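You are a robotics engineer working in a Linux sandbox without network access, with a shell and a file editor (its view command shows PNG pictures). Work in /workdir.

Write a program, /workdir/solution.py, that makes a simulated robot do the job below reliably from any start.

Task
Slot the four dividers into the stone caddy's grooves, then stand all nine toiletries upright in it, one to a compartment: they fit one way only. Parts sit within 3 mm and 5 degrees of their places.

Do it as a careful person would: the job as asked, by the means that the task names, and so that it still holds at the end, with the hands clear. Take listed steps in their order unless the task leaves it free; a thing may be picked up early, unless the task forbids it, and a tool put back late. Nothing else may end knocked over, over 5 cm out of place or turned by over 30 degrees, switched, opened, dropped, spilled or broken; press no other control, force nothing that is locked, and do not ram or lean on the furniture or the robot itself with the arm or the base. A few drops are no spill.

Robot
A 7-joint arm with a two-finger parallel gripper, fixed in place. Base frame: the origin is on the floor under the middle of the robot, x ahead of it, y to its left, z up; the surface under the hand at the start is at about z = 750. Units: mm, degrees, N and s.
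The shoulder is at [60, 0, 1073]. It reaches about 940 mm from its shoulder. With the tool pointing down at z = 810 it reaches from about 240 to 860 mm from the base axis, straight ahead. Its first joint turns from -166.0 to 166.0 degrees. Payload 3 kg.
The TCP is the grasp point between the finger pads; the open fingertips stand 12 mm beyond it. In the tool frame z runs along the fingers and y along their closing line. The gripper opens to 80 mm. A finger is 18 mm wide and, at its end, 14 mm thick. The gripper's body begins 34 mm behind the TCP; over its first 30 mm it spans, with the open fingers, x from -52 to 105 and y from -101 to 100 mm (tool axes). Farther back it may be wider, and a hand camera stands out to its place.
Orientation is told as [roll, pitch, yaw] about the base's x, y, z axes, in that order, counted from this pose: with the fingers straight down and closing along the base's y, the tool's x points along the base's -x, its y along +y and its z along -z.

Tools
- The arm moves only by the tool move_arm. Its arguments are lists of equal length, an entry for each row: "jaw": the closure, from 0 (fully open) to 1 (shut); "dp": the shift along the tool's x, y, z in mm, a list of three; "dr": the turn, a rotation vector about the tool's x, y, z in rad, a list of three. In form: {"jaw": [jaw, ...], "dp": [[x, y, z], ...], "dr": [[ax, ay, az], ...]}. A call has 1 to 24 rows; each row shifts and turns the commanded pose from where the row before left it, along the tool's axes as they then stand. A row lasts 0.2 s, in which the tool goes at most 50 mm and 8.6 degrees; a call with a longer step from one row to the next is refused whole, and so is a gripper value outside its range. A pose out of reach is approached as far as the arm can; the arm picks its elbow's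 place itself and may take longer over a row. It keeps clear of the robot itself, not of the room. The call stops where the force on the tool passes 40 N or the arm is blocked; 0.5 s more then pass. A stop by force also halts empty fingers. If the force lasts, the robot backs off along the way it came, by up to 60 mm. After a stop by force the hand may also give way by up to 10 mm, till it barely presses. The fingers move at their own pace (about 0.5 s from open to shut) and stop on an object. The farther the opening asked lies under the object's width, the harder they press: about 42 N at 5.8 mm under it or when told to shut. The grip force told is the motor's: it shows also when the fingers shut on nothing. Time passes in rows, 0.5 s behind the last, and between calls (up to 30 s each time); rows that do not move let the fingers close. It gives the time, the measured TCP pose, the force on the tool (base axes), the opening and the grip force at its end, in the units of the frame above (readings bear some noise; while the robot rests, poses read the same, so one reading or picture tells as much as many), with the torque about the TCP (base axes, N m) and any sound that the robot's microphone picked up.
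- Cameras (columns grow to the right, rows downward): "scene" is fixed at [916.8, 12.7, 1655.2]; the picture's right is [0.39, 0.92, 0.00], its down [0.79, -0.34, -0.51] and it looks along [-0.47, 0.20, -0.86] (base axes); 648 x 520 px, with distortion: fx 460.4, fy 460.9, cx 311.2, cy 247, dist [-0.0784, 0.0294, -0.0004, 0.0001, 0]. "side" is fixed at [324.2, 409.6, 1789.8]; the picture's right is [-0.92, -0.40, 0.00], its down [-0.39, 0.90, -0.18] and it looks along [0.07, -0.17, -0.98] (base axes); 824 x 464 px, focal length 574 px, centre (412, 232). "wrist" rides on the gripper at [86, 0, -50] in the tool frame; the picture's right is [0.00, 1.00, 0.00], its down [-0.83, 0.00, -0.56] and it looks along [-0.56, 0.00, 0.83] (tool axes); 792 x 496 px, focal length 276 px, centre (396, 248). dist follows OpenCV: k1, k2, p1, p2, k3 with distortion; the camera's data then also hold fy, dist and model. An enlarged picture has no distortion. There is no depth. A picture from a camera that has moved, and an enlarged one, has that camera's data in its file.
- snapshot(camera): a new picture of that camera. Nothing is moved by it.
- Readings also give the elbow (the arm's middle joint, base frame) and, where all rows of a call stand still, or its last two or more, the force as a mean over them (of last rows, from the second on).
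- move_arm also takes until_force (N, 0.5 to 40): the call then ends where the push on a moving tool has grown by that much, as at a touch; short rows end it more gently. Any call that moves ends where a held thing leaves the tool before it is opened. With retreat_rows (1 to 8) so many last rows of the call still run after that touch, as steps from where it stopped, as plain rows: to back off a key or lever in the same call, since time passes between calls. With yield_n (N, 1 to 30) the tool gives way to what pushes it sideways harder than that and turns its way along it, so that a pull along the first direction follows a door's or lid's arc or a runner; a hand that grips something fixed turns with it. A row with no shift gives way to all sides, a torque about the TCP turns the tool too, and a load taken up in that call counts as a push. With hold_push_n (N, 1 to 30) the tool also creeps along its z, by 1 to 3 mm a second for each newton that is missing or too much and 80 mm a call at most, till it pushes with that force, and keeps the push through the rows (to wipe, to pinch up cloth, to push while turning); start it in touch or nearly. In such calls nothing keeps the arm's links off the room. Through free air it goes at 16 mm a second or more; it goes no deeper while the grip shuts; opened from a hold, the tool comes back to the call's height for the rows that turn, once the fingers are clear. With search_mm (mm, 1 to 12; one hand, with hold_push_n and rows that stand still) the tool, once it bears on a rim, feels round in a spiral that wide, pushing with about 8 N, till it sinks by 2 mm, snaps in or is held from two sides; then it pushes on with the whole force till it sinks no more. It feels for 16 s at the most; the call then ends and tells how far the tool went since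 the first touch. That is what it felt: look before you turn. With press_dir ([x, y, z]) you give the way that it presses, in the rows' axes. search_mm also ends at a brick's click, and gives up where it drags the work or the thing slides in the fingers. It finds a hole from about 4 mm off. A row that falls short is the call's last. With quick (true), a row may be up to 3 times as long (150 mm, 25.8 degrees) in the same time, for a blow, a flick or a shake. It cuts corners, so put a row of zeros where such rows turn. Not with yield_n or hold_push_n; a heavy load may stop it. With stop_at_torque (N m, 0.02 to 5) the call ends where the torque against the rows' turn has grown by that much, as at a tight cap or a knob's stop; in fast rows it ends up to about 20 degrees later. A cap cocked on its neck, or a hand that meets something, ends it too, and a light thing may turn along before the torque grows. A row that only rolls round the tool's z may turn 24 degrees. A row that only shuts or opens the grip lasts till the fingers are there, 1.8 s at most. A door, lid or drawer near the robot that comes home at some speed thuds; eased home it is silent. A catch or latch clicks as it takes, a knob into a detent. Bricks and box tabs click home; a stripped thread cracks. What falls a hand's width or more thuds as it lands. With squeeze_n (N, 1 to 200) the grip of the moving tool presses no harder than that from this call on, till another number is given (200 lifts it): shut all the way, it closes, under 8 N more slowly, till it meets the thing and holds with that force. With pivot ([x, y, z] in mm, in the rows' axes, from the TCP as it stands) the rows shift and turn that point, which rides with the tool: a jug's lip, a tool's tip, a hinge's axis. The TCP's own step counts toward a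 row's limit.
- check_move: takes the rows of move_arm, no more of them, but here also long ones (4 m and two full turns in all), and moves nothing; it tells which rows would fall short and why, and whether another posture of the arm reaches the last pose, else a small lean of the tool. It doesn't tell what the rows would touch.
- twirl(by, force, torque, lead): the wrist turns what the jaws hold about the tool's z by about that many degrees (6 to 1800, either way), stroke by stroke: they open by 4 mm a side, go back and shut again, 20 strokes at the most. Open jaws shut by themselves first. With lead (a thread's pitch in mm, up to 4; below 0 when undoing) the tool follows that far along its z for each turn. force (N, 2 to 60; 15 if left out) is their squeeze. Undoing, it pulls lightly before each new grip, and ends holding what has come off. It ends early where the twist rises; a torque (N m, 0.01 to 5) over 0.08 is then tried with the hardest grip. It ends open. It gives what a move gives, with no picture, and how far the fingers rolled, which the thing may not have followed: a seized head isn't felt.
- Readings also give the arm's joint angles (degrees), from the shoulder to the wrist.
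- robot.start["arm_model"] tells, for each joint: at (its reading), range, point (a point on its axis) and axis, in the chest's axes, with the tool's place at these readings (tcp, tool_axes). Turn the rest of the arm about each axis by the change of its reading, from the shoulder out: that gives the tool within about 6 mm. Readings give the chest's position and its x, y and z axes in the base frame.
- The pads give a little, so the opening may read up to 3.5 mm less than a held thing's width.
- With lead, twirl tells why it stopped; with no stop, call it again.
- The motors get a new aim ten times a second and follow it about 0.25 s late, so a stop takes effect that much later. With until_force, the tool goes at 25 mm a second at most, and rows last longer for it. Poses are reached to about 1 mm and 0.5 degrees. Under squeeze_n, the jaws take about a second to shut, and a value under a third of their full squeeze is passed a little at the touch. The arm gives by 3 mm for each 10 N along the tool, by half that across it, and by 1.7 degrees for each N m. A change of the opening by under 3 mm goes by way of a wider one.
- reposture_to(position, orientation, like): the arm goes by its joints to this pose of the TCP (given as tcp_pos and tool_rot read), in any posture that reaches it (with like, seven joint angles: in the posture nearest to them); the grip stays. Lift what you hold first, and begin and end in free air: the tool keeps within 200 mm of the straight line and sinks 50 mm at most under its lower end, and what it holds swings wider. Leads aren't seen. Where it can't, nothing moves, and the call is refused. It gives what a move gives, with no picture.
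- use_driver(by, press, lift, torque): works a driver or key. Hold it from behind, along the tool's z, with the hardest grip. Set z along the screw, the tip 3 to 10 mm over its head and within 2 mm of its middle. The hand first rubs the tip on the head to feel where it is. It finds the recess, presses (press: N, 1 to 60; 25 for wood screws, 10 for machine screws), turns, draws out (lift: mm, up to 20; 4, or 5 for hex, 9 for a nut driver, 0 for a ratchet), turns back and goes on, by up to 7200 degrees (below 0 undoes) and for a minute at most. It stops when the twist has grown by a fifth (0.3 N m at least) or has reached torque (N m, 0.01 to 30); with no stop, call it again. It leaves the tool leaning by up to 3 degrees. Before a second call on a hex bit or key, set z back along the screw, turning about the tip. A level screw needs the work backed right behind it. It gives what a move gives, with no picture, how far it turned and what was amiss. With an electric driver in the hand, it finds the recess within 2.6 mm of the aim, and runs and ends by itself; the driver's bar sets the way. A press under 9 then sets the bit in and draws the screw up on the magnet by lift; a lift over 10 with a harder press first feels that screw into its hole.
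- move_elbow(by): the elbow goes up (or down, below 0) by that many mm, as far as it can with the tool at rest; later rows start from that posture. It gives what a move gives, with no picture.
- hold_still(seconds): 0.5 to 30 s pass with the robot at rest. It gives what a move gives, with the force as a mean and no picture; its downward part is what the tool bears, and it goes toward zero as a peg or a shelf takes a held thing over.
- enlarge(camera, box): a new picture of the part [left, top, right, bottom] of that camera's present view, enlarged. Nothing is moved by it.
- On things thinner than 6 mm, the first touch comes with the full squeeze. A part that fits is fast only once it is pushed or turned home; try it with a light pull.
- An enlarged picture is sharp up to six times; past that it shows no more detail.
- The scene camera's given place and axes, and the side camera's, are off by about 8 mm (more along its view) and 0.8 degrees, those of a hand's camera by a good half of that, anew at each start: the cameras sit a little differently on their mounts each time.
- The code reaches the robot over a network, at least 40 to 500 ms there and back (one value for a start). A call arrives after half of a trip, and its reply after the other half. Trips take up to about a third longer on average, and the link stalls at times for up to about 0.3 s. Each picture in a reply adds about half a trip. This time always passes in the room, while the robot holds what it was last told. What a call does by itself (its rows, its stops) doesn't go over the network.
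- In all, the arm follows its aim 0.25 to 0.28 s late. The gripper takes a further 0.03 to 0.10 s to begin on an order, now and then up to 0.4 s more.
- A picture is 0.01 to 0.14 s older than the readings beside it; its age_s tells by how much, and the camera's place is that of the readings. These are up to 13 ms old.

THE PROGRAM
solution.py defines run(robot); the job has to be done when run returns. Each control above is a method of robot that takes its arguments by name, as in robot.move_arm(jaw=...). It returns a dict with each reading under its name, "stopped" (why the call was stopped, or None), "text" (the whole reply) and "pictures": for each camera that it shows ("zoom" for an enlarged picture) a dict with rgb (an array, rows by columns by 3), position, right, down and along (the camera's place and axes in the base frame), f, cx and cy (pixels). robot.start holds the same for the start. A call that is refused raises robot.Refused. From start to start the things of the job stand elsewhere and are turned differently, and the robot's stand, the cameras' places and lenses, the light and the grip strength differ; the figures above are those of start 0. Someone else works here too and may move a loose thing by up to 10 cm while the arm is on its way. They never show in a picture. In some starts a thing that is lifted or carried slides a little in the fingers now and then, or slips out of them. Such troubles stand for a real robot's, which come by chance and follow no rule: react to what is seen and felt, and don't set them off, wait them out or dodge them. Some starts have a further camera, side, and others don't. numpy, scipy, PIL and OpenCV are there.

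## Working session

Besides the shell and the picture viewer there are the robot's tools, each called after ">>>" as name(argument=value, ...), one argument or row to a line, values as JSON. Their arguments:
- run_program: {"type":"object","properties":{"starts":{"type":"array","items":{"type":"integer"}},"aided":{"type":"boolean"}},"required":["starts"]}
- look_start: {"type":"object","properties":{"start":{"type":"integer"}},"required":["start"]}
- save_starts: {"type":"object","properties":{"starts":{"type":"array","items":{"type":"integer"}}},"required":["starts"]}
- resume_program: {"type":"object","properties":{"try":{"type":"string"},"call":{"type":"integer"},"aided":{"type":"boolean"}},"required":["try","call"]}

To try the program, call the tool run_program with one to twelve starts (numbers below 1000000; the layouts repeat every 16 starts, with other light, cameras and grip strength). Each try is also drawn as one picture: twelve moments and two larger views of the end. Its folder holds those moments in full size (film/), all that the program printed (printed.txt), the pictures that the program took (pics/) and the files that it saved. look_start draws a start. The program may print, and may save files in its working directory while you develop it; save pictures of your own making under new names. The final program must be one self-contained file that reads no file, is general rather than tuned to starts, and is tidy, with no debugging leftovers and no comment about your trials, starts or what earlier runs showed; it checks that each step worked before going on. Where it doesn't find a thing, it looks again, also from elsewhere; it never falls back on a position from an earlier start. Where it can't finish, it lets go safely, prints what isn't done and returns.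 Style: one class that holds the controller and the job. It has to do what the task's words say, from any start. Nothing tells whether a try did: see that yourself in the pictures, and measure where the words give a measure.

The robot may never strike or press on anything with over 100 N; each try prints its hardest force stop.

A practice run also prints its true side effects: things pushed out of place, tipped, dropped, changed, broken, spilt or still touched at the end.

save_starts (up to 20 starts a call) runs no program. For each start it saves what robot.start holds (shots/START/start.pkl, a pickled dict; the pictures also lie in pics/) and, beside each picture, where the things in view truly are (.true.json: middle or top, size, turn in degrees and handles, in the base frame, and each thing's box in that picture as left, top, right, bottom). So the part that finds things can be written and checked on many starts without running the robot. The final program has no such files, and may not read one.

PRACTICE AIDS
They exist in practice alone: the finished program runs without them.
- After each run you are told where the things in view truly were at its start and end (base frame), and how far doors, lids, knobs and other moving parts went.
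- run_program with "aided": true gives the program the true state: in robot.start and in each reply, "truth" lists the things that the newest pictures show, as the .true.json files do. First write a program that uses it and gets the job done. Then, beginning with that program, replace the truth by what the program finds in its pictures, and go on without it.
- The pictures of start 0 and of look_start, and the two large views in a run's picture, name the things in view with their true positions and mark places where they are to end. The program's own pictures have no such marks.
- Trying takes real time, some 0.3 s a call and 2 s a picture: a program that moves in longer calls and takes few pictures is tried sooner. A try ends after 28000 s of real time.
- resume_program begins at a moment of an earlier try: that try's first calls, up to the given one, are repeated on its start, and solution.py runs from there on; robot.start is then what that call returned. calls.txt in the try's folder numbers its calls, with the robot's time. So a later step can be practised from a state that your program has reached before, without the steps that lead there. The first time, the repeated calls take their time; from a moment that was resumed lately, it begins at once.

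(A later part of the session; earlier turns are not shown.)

```bash
cd /workdir; grep -v "STOP" runs/012_start7/out.txt | cut -c1-230 | tail -32; echo; grep -v "STOP\|^      \|lower True" runs/012_start10/out.txt | cut -c1-200 | head -84 | tail -72; grep "lower True" runs/012_start10/out.txt | cut -c1-250| head -16
```

```text
#1510 p181 t2911   hold 0.23 local [-0.   0.   0.1] [-0. -0.  0.]  -179.7 ERR [ 0.5 -0.5 -0.3] ttilt 0
#1551 p181 t2983   lower False steps 40 off [ 1.  -0.3 31.6] F [-0.4 -0.1 -0.1] maxlat 1.5 maxT 0.11 HOPS [((31.1), [0.2, -0.2, 3.2], [-0.01, 0.0, 0.0]), ((31.2), [-0.6, -0.4, 5.5], [-0.05, 0.05, 0.0]), ((31.2), [-0.3, -0.9, 5.9],
#1554 p182 t2988   hold 0.19 0.16 0.16 0.15 local [-0.   0.1  0.1] [-0. -0.  0.]  -179.7 ERR [-0.3 -0.  -0.7] ttilt 0
#1595 p182 t3061   lower False steps 40 off [ 1.7 -1.  31.7] F [-0.3 -0.2  0.1] maxlat 2.1 maxT 0.13 HOPS [((31.2), [0.2, 0.1, 3.7], [-0.05, 0.01, 0.01]), ((31.1), [0.7, 0.0, 5.1], [-0.02, 0.03, 0.0]), ((31.1), [-0.8, -0.4, 8.0], 
Setback: the rose water bottle doesn't go into its place.
#1597 p183 t3064   hold 0.19 0.17 0.17 0.17 local [-0.1 -0.   0.1] [0.  0.4 0. ]  -179.7 ERR [-0.3 -0.  -0.4] ttilt 0
#1601 p184 t3074   hold 0.16 0.17 0.12 0.15 local [-0.2  0.   0.1] [-0. -0. -0.]  -135.0 ERR [-0.1 -0.5 -0.7] ttilt 0
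#1607 p184 t3088   lower True steps 5 off [0.8 0.3 1.3] F [-0.4  0.1  2.9] maxlat 0.4 maxT 0.04  
#1611 p185 t3095   refit rose water bottle 0.14 [-362.9 -111.7   -9. ] tilt 0.0 yaw -131.5 ERR [ 0.5 -0.4 -0.6] ttilt 0
#1620 p189 t3117   closely rose water bottle True guess [-362.9 -110.9   -9. ] tilt 0.0 yaw -135.1 ERR [ 1.2  0.2 -0.6] ttilt 0 -> [-362.7 -112.    -9.1] tilt 0.0 yaw -118.6 ERR [ 0.5 -0.7 -0.7] ttilt 0 True
Setback: the arm didn't get there (None).
#1631 p194 t3144 survey rose=0.52 talc=0.57 hair=0.89
#1631 p194 t3144 MOVE rose water bottle to [  7. -51.  10.] up 1.0 cost 0.1 tilt 0/0 w 20/64 tcp [-0. -0. 90.] cpu 0
#1633 p195 t3150   refit rose water bottle 0.33 [-362.8 -111.9   -9. ] tilt 0.0 yaw -118.6 ERR [ 0.5 -0.6 -0.6] ttilt 0
#1643 p196 t3167   grip 0.18 d [0.8 0.  0.2] [-0. -0.  0.] seen [ 0.  -0.2 -0.1] [-0.  -0.4  0. ] w 19.5 F [-0.  -0.1  0.1]  -118.5 ERR [ 0.2 -0.1 -0.6] ttilt 0
#1647 p197 t3177   hold 0.39 local [ 1.3  0.2 -0.8] [ 0.  -0.4 -0. ] SLID [ 1.3  0.2 -0.8] [ 0.  -0.4 -0. ]  -179.6 ERR [-0.2 -1.2 -0. ] ttilt 0
#1669 p197 t3217   lower True steps 20 off [-0.  -0.2  1.8] F [-0.4 -0.5  5.5] maxlat 0.9 maxT 0.12  
#1673 p198 t3224   refit rose water bottle 0.47 [  6.9 -49.6  10. ] tilt 0.1 yaw -178.8 ERR [ 0.2 -0.6 -0.6] ttilt 0
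#1673 p198 t3224 MOVE talc tin to [  7. -13.  10.] up 1.0 cost 1.7 tilt 0/0 w 26/38 tcp [ -0.  -0. 112.] cpu 1
#1675 p199 t3229   refit talc tin 0.82 [-351.1   48.2   -9. ] tilt 0.0 yaw 95.4 ERR [ 0.8 -0.5 -0.6] ttilt 0
#1685 p200 t3245   grip 0.69 d [ 0.2 -0.3 -0.4] [0.1 0.2 0. ] seen [ 0.2 -0.1 -0. ] [ 0.  -0.1  0.1] w 25.4 F [ 0.3  0.3 -0.1]  95.7 ERR [ 0.5 -0.7 -0.6] ttilt 0
#1689 p201 t3256   hold 0.43 0.43 0.43 0.32 local [-0.1  0.   0.4] [ 0.  0. -0.]  0.2 ERR [-0.1 -0.7 -0. ] ttilt 0
#1710 p201 t3295   lower True steps 20 off [-0.5  0.7  0.8] F [0.2 0.1 3.5] maxlat 0.5 maxT 0.07  
#1714 p202 t3300   refit talc tin 0.54 [  6.9 -12.1  10. ] tilt 0.0 yaw -0.4 ERR [-0.3 -0.  -0.6] ttilt 0
#1714 p202 t3300 MOVE hair oil bottle to [-50. -13.  10.] up 1.0 cost 0.0 tilt 0/0 w 20/48 tcp [ -0.   0. 108.] cpu 0
#1716 p203 t3305   refit hair oil bottle 0.57 [-229.1 -170.     0. ] tilt 0.0 yaw 43.8 ERR [ 0.1 -1.2 -0.6] ttilt 0
#1726 p204 t3321   grip 0.42 d [-0.  -0.1  1.1] [0.  0.1 0. ] seen [ 0.8 -0.4 -0.5] [0.2 0.  0. ] w 19.5 F [-0.1 -0.1  2.4]  44.2 ERR [ 0.3  0.4 -0.6] ttilt 0
#1729 p205 t3328   hold 0.33 local [-0.5  0.2  0.4] [-0.1  0.2  0. ]  30.0 ERR [ 1.1  0.1 -0.8] ttilt 0
#1750 p205 t3367   lower True steps 20 off [0.  0.8 0.6] F [-0.3 -0.2  3.1] maxlat 0.4 maxT 0.04  
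#1754 p206 t3373   refit hair oil bottle 0.35 [-49.5 -12.9  10.1] tilt 0.0 yaw 31.2 ERR [ 0.3 -0.8 -0.5] ttilt 0
Done: four dividers and nine toiletries are in the caddy.
calls 1754 pics 206 sim 3372.6 real 2843 cpu 82

#34 p17 t77   refit long divider 0.61 [ 100. -122.    0.] tilt 0.0 yaw 180.0 ERR [ 0.4  0.  -1.2] ttilt 0
#44 p18 t97   grip 0.55 d [ 1.3  0.1 -0.6] [-0.  -0.1  0. ] seen [-0.   0.   0.3] [-0.  0.  0.] w 3.6 F [0.  0.2 0.1]  179.9 ERR [-0.4 -0.3 -1.2] ttilt 0
#48 p19 t108   hold 0.79 local [ 0.  0. -0.] [ 0.  -0.2 -0. ]  0.1 ERR [ 0.2 -0.4 -0.6] ttilt 0
#74 p20 t153   refit long divider 0.93 [ 0.   8.7 10. ] tilt 0.0 yaw 0.1 ERR [ 0.1 -0.8 -1.2] ttilt 0
#74 p20 t153 MOVE long divider to [  0. -35.  10.] up 1.0 cost 5.6 tilt 0/0 w 4/16 tcp [-0.  0. 26.] cpu 0
#76 p21 t157   refit long divider 0.71 [-100.9 -164.     0. ] tilt 0.0 yaw -0.0 ERR [-0.5  0.4 -1.2] ttilt 0
#86 p22 t177   grip 0.76 d [ 1.   0.2 -0.4] [0.  0.2 0. ] seen [ 0.1  0.  -0.1] [-0.  -0.2  0. ] w 3.9 F [ 0.8  0.7 -0.2]  -0.0 ERR [-0.5 -1.  -1.2] ttilt 0
#89 p23 t184   hold 0.76 local [ 0.1 -0.  -0. ] [ 0.  -0.1 -0. ]  -0.1 ERR [-0.6 -0.1 -1.1] ttilt 0
#115 p24 t230   refit long divider 0.93 [  0.  -35.3  10. ] tilt 0.0 yaw -0.0 ERR [-0.1  0.1 -1.2] ttilt 0
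#115 p24 t230 MOVE short divider to [39. -0. 10.] up 1.0 cost 2.3 tilt 0/0 w 4/16 tcp [-14.  -0.  26.] cpu 0
#117 p25 t234   refit short divider 0.65 [  99.6 -164.3    0. ] tilt 0.0 yaw 180.0 ERR [-0.9 -0.6 -1.2] ttilt 180
#127 p26 t253   grip 0.64 d [ 0.6  0.2 -1. ] [-0.  0.  0.] seen [ 0.1  0.  -0.2] [-0.  -0.1  0. ] w 3.3 F [ 0.2 -0.1  0.2]  180.0 ERR [-0.6 -0.9 -1.2] ttilt 180
#130 p27 t261   hold 0.70 local [0.  0.  0.3] [ 0.  -0.2 -0. ]  90.2 ERR [-0.  -0.1 -0.6] ttilt 180
#161 p28 t314   refit short divider 0.84 [39.2 -0.1 10. ] tilt 0.0 yaw 90.1 ERR [-0.4  0.3 -1.2] ttilt 180
#161 p28 t314 MOVE talc tin to [-376.  -12.   -9.] up 1.0 cost 9.2 tilt 0/0 w 26/70 tcp [  0.  -0. 102.] cpu 1
#163 p29 t319   refit talc tin 0.84 [-173.1  -46.3   -0. ] tilt 0.0 yaw 143.5 ERR [-0.4 -0.3 -1.2] ttilt 0
Setback: the fingers didn't close on the talc tin.
#182 p32 t356 survey shor=0.49 cold=0.84 lip =0.60 soap=0.74 cott=0.93 nail=0.82 scen=0.63 rose=0.60 talc=0.17 hair=0.76 F:talc=0.68
#182 p32 t356 MOVE short divider to [-25.  -0.  10.] up 1.0 cost 17.3 tilt 10/10 w 4/16 tcp [-14.  -0.  26.] cpu 0
#184 p33 t363   refit short divider 0.58 [ -99.9 -122.     0. ] tilt 0.0 yaw 0.0 ERR [-0.1 -0.6 -1.2] ttilt 180
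#195 p34 t384   grip 0.40 d [0.3 0.1 0.9] [ 0.  -0.1 -0. ] seen [ 0.   0.  -0.1] [ 0. -0. -0.] w 3.6 F [ 0.2 -0.3  0.2]  0.1 ERR [ 0.1  0.3 -1.2] ttilt 180
#198 p35 t391   hold 0.77 local [-0.3  0.   0.8] [ 0.   0.3 -0. ]  90.1 ERR [ 0.3  0.5 -0.5] ttilt 180
#224 p36 t436   refit short divider 0.82 [-24.8  -0.   10. ] tilt 0.0 yaw 90.0 ERR [ 0.3 -0.4 -1.2] ttilt 180
#224 p36 t436 MOVE cold cream jar to [ 7. 38. 10.] up 1.0 cost 7.2 tilt 10/10 w 51/63 tcp [ 0. -0. 48.] cpu 0
#226 p37 t443   refit cold cream jar 0.78 [ 229.  -116.3   -0. ] tilt 0.0 yaw 43.2 ERR [-0.3 -0.1 -1.2] ttilt 0
#236 p38 t462   grip 0.83 d [ 0.6  0.2 -0.4] [-0.  -0.2 -0. ] seen [ 0.3  0.  -0.2] [ 0.  -0.1  0. ] w 49.9 F [-0.3 -0.2  0.4]  43.4 ERR [-0.3 -0.6 -0.8] ttilt 0
#239 p39 t469   hold 0.77 local [-0. -0. -0.] [0.  0.2 0. ]  60.2 ERR [ 0.5  0.  -0.7] ttilt 0
#265 p40 t514   refit cold cream jar 0.74 [ 6.9 38.  10. ] tilt 0.0 yaw 59.4 ERR [-0.4 -0.9 -1.3] ttilt 0
#265 p40 t514 MOVE lip balm to [ 57. -51.  10.] up 1.0 cost 0.0 tilt 0/0 w 25/37 tcp [ 0.  0. 52.] cpu 0
#268 p41 t522   refit lip balm 0.77 [-212.9 -133.7   -0. ] tilt 0.0 yaw 40.0 ERR [-0.2  0.  -1.2] ttilt 0
#278 p42 t540   grip 0.44 d [-0.8 -0.1 -0.3] [ 0. -0.  0.] seen [-0.9 -0.1 -0. ] [ 0.2  2.  -0. ] w 23.8 F [ 0.3 -0.1  0.5]  40.0 ERR [ 0.6  1.  -1.1] ttilt 1
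#281 p43 t548   hold 0.50 local [ 0.2 -0.1 -0.1] [-0.1  0.1  0. ]  15.2 ERR [ 0.9  0.2 -1.1] ttilt 1
#307 p44 t593   refit lip balm 0.35 [ 57.4 -51.9  10. ] tilt 0.0 yaw 16.4 ERR [-0.3 -0.2 -1.3] ttilt 0
#307 p44 t593 MOVE talc tin to [-232. -148.    0.] up 1.0 cost 8.7 tilt 0/0 w 26/70 tcp [ -0.  -0. 102.] cpu 1
#309 p45 t598   refit talc tin 0.78 [-172.3  -45.2   -0. ] tilt 0.0 yaw 174.7 ERR [ 0.1 -0.1 -1.2] ttilt 0
Setback: the fingers didn't close on the talc tin.
#328 p48 t634 survey soap=0.82 cott=0.94 nail=0.79 scen=0.65 rose=0.56 talc=0.17 hair=0.76 F:talc=0.79
#328 p48 t634 MOVE soap carton to [57. 38. 10.] up 1.0 cost 12.8 tilt 20/20 w 29/41 tcp [-0. -7. 68.] cpu 0
#330 p49 t640   refit soap carton 0.93 [-225.3   35.8    0. ] tilt 0.0 yaw 62.1 ERR [-0.2 -0.3 -1.2] ttilt 0
#340 p50 t658   grip 0.53 d [ 0.1 -0.1  0.9] [ 0.  -0.1 -0. ] seen [ 0.5  0.  -0.4] [ 0.2 -0.5 -0.1] w 28.4 F [-0.2 -0.1  0.2]  62.3 ERR [-1.3  0.4 -1. ] ttilt 1
#343 p51 t667   hold 0.55 local [-0.1  0.   0. ] [0.  0.1 0. ]  0.1 ERR [ 0.1  0.4 -1.4] ttilt 1
#369 p52 t715   refit soap carton 0.85 [57.6 36.7  9.9] tilt 0.0 yaw -0.1 ERR [-0.5  0.3 -1.3] ttilt 0
#369 p52 t715 MOVE cotton bud box to [-50.  38.  10.] up 1.0 cost 16.1 tilt 30/30 w 43/55 tcp [ 0.  7. 78.] cpu 0
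#372 p53 t722   refit cotton bud box 0.94 [352.1 -99.9  -9. ] tilt 0.0 yaw 103.0 ERR [ 0.4 -0.5 -1.2] ttilt 0
#382 p54 t740   grip 0.92 d [-0.1  0.1 -0.3] [ 0.1  0.1 -0. ] seen [-0.1  0.1 -0. ] [ 0.1  0.1 -0.1] w 42.5 F [-0.4  0.1  0.1]  103.3 ERR [ 0.3  0.3 -0.9] ttilt 0
#386 p55 t752   hold 0.93 local [-0. -0.  0.] [ 0. -0.  0.]  -179.8 ERR [ 0.3 -0.4 -1.1] ttilt 0
#413 p56 t800   refit cotton bud box 0.90 [-49.8  36.6  10.1] tilt 0.0 yaw -179.9 ERR [-0.5  0.2 -1.2] ttilt 0
#413 p56 t800 MOVE nail polish to [205.5  -6.5   0. ] up 1.0 cost 36.9 tilt 45/45 w 15/27 tcp [-0. -0. 73.] cpu 0
#416 p57 t810   refit nail polish 0.76 [218.2  44.8   0. ] tilt 0.0 yaw 72.3 ERR [-0.1 -0.5 -1.2] ttilt 0
#426 p58 t827   grip 0.36 d [ 1.3 -0.   0.8] [-0.  -0.2 -0. ] seen [ 1.4  0.2 -0.4] [ 0.  -1.9  0. ] w 14.2 F [ 0.2 -0.2  0.2]  72.4 ERR [ 0.1 -0.7 -1.3] ttilt 0
#429 p59 t833   hold 0.59 local [-2.  -0.1  1.1] [-0.   1.7 -0. ] SLID [-2.  -0.1  1.1] [-0.   1.7 -0. ]  45.3 ERR [ 0.3 -0.7 -3.6] ttilt 1
#444 p60 t860 MOVE nail polish to [ 57. -13.  10.] up 1.0 cost 18.9 tilt 30/30 w 15/27 tcp [ 0. -0. 73.] cpu 0
#448 p61 t870   refit nail polish 0.79 [202.9  -7.6  -0. ] tilt 0.0 yaw 45.2 ERR [-0.  -0.7 -1.2] ttilt 0
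#458 p62 t888   grip 0.63 d [-1.  -0.   0.9] [ 0.   0.2 -0. ] seen [ 1.1 -0.  -0.9] [ 0.1 -0.9 -0. ] w 14.5 F [-0.2 -0.1  0.2]  45.4 ERR [ 0.4  0.2 -1.1] ttilt 0
#461 p63 t895   hold 0.59 local [-0.4  0.1  0.3] [-0.   0.8  0. ]  0.1 ERR [ 0.9 -0.4 -1.2] ttilt 0
#487 p64 t941   refit nail polish 0.76 [ 56.8 -14.5  10. ] tilt 0.0 yaw -0.1 ERR [-0.3 -0.4 -1.2] ttilt 0
#487 p64 t941 MOVE scent bottle to [-50. -51.  10.] up 1.0 cost 0.3 tilt 0/0 w 18/30 tcp [ 0.  0. 78.] cpu 0
#489 p65 t947   refit scent bottle 0.64 [-263.6  -60.2   -0. ] tilt 0.0 yaw 115.6 ERR [-0.2 -0.2 -1.2] ttilt 0
#499 p66 t964   grip 0.57 d [-0.4 -0.2 -0.6] [0.1 0.2 0. ] seen [ 1.  -0.  -0.8] [ 0.1 -0.6 -0. ] w 17.5 F [0.2 0.1 0. ]  115.6 ERR [ 0.1 -0.3 -1.2] ttilt 1
#502 p67 t972   hold 0.54 local [ 0.2  0.1 -0.1] [-0.  -0.1  0. ]  -179.7 ERR [ 1.  -0.1 -1.8] ttilt 1
#528 p68 t1019   refit scent bottle 0.22 [-48.9 -51.2  10. ] tilt 0.0 yaw 178.8 ERR [ 0.1 -0.6 -1.2] ttilt 0
#537 p72 t1042   closely scent bottle True guess [-50. -51.  10.] tilt 0.0 yaw 180.0 ERR [-0.6  0.3 -1.2] ttilt 0 -> [-49.3 -51.2   9.9] tilt 0.0 yaw -179.6 ERR [-0.2 -0.3 -1.3] ttilt 0 True
#537 p72 t1042 MOVE rose water bottle to [-250.9 -110.9    0. ] up 1.0 cost 26.3 tilt 38/38 w 20/32 tcp [ -0.   0. 100.] cpu 0
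#539 p73 t1050   refit rose water bottle 0.46 [-77.6 135.9  -9. ] tilt 0.0 yaw 163.1 ERR [-0.   0.  -1.2] ttilt 0
#549 p74 t1067   grip 0.16 d [1.1 0.  0.6] [0.  0.1 0. ] seen [-1.1  0.3  1. ] [-0.1  0.1 -0.1] w 19.6 F [ 0.3 -0.5 -0. ]  163.2 ERR [ 0.3 -0.5 -1.2] ttilt 0
#552 p75 t1076   hold 0.12 0.10 0.18 0.13 local [ 1.4 -0.3 -0.6] [ 0.1 -0.3  0.1] SLID [ 1.4 -0.3 -0.6] [ 0.1 -0.3  0.1]  -165.1 ERR [0.5 0.7 0.1] ttilt 0
#564 p76 t1102   refit rose water bottle 0.35 [-250.7 -111.2   -0.1] tilt 0.1 yaw -164.6 ERR [-0.  -0.4 -1.3] ttilt 0
#564 p76 t1102 MOVE rose water bottle to [  7. -51.  10.] up 1.0 cost 0.0 tilt 0/0 w 20/48 tcp [ 0.  0. 90.] cpu 0
#566 p77 t1109   refit rose water bottle 0.45 [-250.8 -111.6   -0. ] tilt 0.0 yaw -164.7 ERR [-0.4 -0.6 -1.2] ttilt 0
#576 p78 t1126   grip 0.23 d [-0.2 -0.   2.4] [ 0.  0. -0.] seen [-2.  -0.1  1.1] [ 0.1  1.1 -0. ] w 19.6 F [ 1.2 -0.1  2.5]  -164.5 ERR [-1.2  0.9 -1.2] ttilt 1
#579 p79 t1134   hold 0.24 local [ 2.   0.3 -0.3] [-0.1 -3.4  0. ] SLID [ 2.   0.3 -0.3] [-0.1 -3.4  0. ]  -179.9 ERR [-1.9  1.4 -1. ] ttilt 1
#623 p79 t1213   lower False steps 42 off [ 6.6 -0.9 29.3] F [ 0.8 -0.7  1.5] maxlat 3.2 maxT 0.29 HOPS [((29.5), [0.2, -0.4, 3.0], [-0.07, 0.01, 0.03]), ((29.0), [0.1, 0.7, 6.4], [-0.1, 0.02, 0.02]),
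#70 p19 t146   lower True steps 21 off [ 0.3 -0.   0.1] F [-0.2  0.6  5. ] maxlat 2.2 maxT 0.08  
#111 p23 t222   lower True steps 21 off [ 0.2  0.  -0.1] F [0.9 0.1 5.7] maxlat 2.7 maxT 0.11  
#157 p27 t307   lower True steps 26 off [ 0.1 -0.2 -0. ] F [-2.4 -0.4  5.3] maxlat 6.9 maxT 0.09 HOPS [((8.0), [2.4, 3.1, 1.8], [-0.06, 0.06, -0.04]), ((9.2), [-6.0, -3.3, 3.6], [0.06, 0.0, 0.01])]
#220 p35 t430   lower True steps 21 off [0.1 0.3 0.1] F [-0.1  0.5  3.5] maxlat 2.9 maxT 0.06  
#261 p39 t507   lower True steps 21 off [0.4 0.7 0.3] F [0.3 0.9 3.8] maxlat 0.9 maxT 0.08  
#303 p43 t586   lower True steps 21 off [ 0.6  0.3 -0. ] F [-1.   0.2  4.7] maxlat 2.3 maxT 0.11  
#365 p51 t708   lower True steps 21 off [-0.2 -0.2  0. ] F [-0.4  0.2  4.6] maxlat 1.6 maxT 0.12  
#409 p55 t793   lower True steps 22 off [0.2 0.4 0.1] F [-1.6 -0.5  7.1] maxlat 1.6 maxT 0.14  
#440 p59 t853   lower True steps 9 off [-0.1  0.4 -1.8] F [-0.2 -0.3  4.2] maxlat 0.4 maxT 0.08  
#483 p63 t935   lower True steps 21 off [ 0.6 -0.2 -0.1] F [-0.2  0.5  2.6] maxlat 2.2 maxT 0.14  
#524 p67 t1012   lower True steps 21 off [-0.8 -0.3 -0.2] F [-0.7 -0.5  4.2] maxlat 0.8 maxT 0.12  
#560 p75 t1095   lower True steps 6 off [ 0.3 -0.1  1.5] F [-0.6  0.   4.8] maxlat 0.6 maxT 0.09  
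#688 p84 t1331   lower True steps 7 off [-0.7 -1.2  0.9] F [ 1.1 -1.2  3.6] maxlat 1.6 maxT 0.07  
#820 p94 t1579   lower True steps 8 off [ 0.1 -0.1 -0.8] F [ 0.3 -0.5  3.5] maxlat 0.6 maxT 0.09  
#957 p108 t1846   lower True steps 7 off [ 0.  -0.5 -0. ] F [ 0.1 -0.5  3.3] maxlat 0.5 maxT 0.14  
#1095 p123 t2113   lower True steps 7 off [0.3 0.3 0.2] F [-0.1 -0.4  3.6] maxlat 0.6 maxT 0.10  
```

```bash
cd /workdir; ls; wc -l src/*.py dev_tail.py; cat build.sh
```

```text
base.py
build.sh
calib.pkl
dev_tail.py
exp1.py
main.py
mont.py
pics
rec.py
runs
shapefit.py
shots
show.py
sol_007.py
sol_008.py
solution.py
src
src_v1
start0
t_arm.py
t_dbg.py
t_hold.py
t_lab.py
t_plan.py
t_see.py
t_see2.py
t_slide.py
tab.py
v
vis0.py
   319 src/a_geom.py
   301 src/b_vision.py
   549 src/c_see.py
   430 src/d_plan.py
   180 src/e_job.py
   149 dev_tail.py
  1928 total
#!/bin/bash
# ./build.sh final | ./build.sh ["dict(divider=.3,toiletry=.3,seed=1)"]
cd /workdir; cat src/[a-z]_*.py > main.py
if [ "$1" = final ]; then cp main.py solution.py; else cat main.py dev_tail.py > solution.py; echo "CFG = ${1:-{\}}" >> solution.py; fi
```

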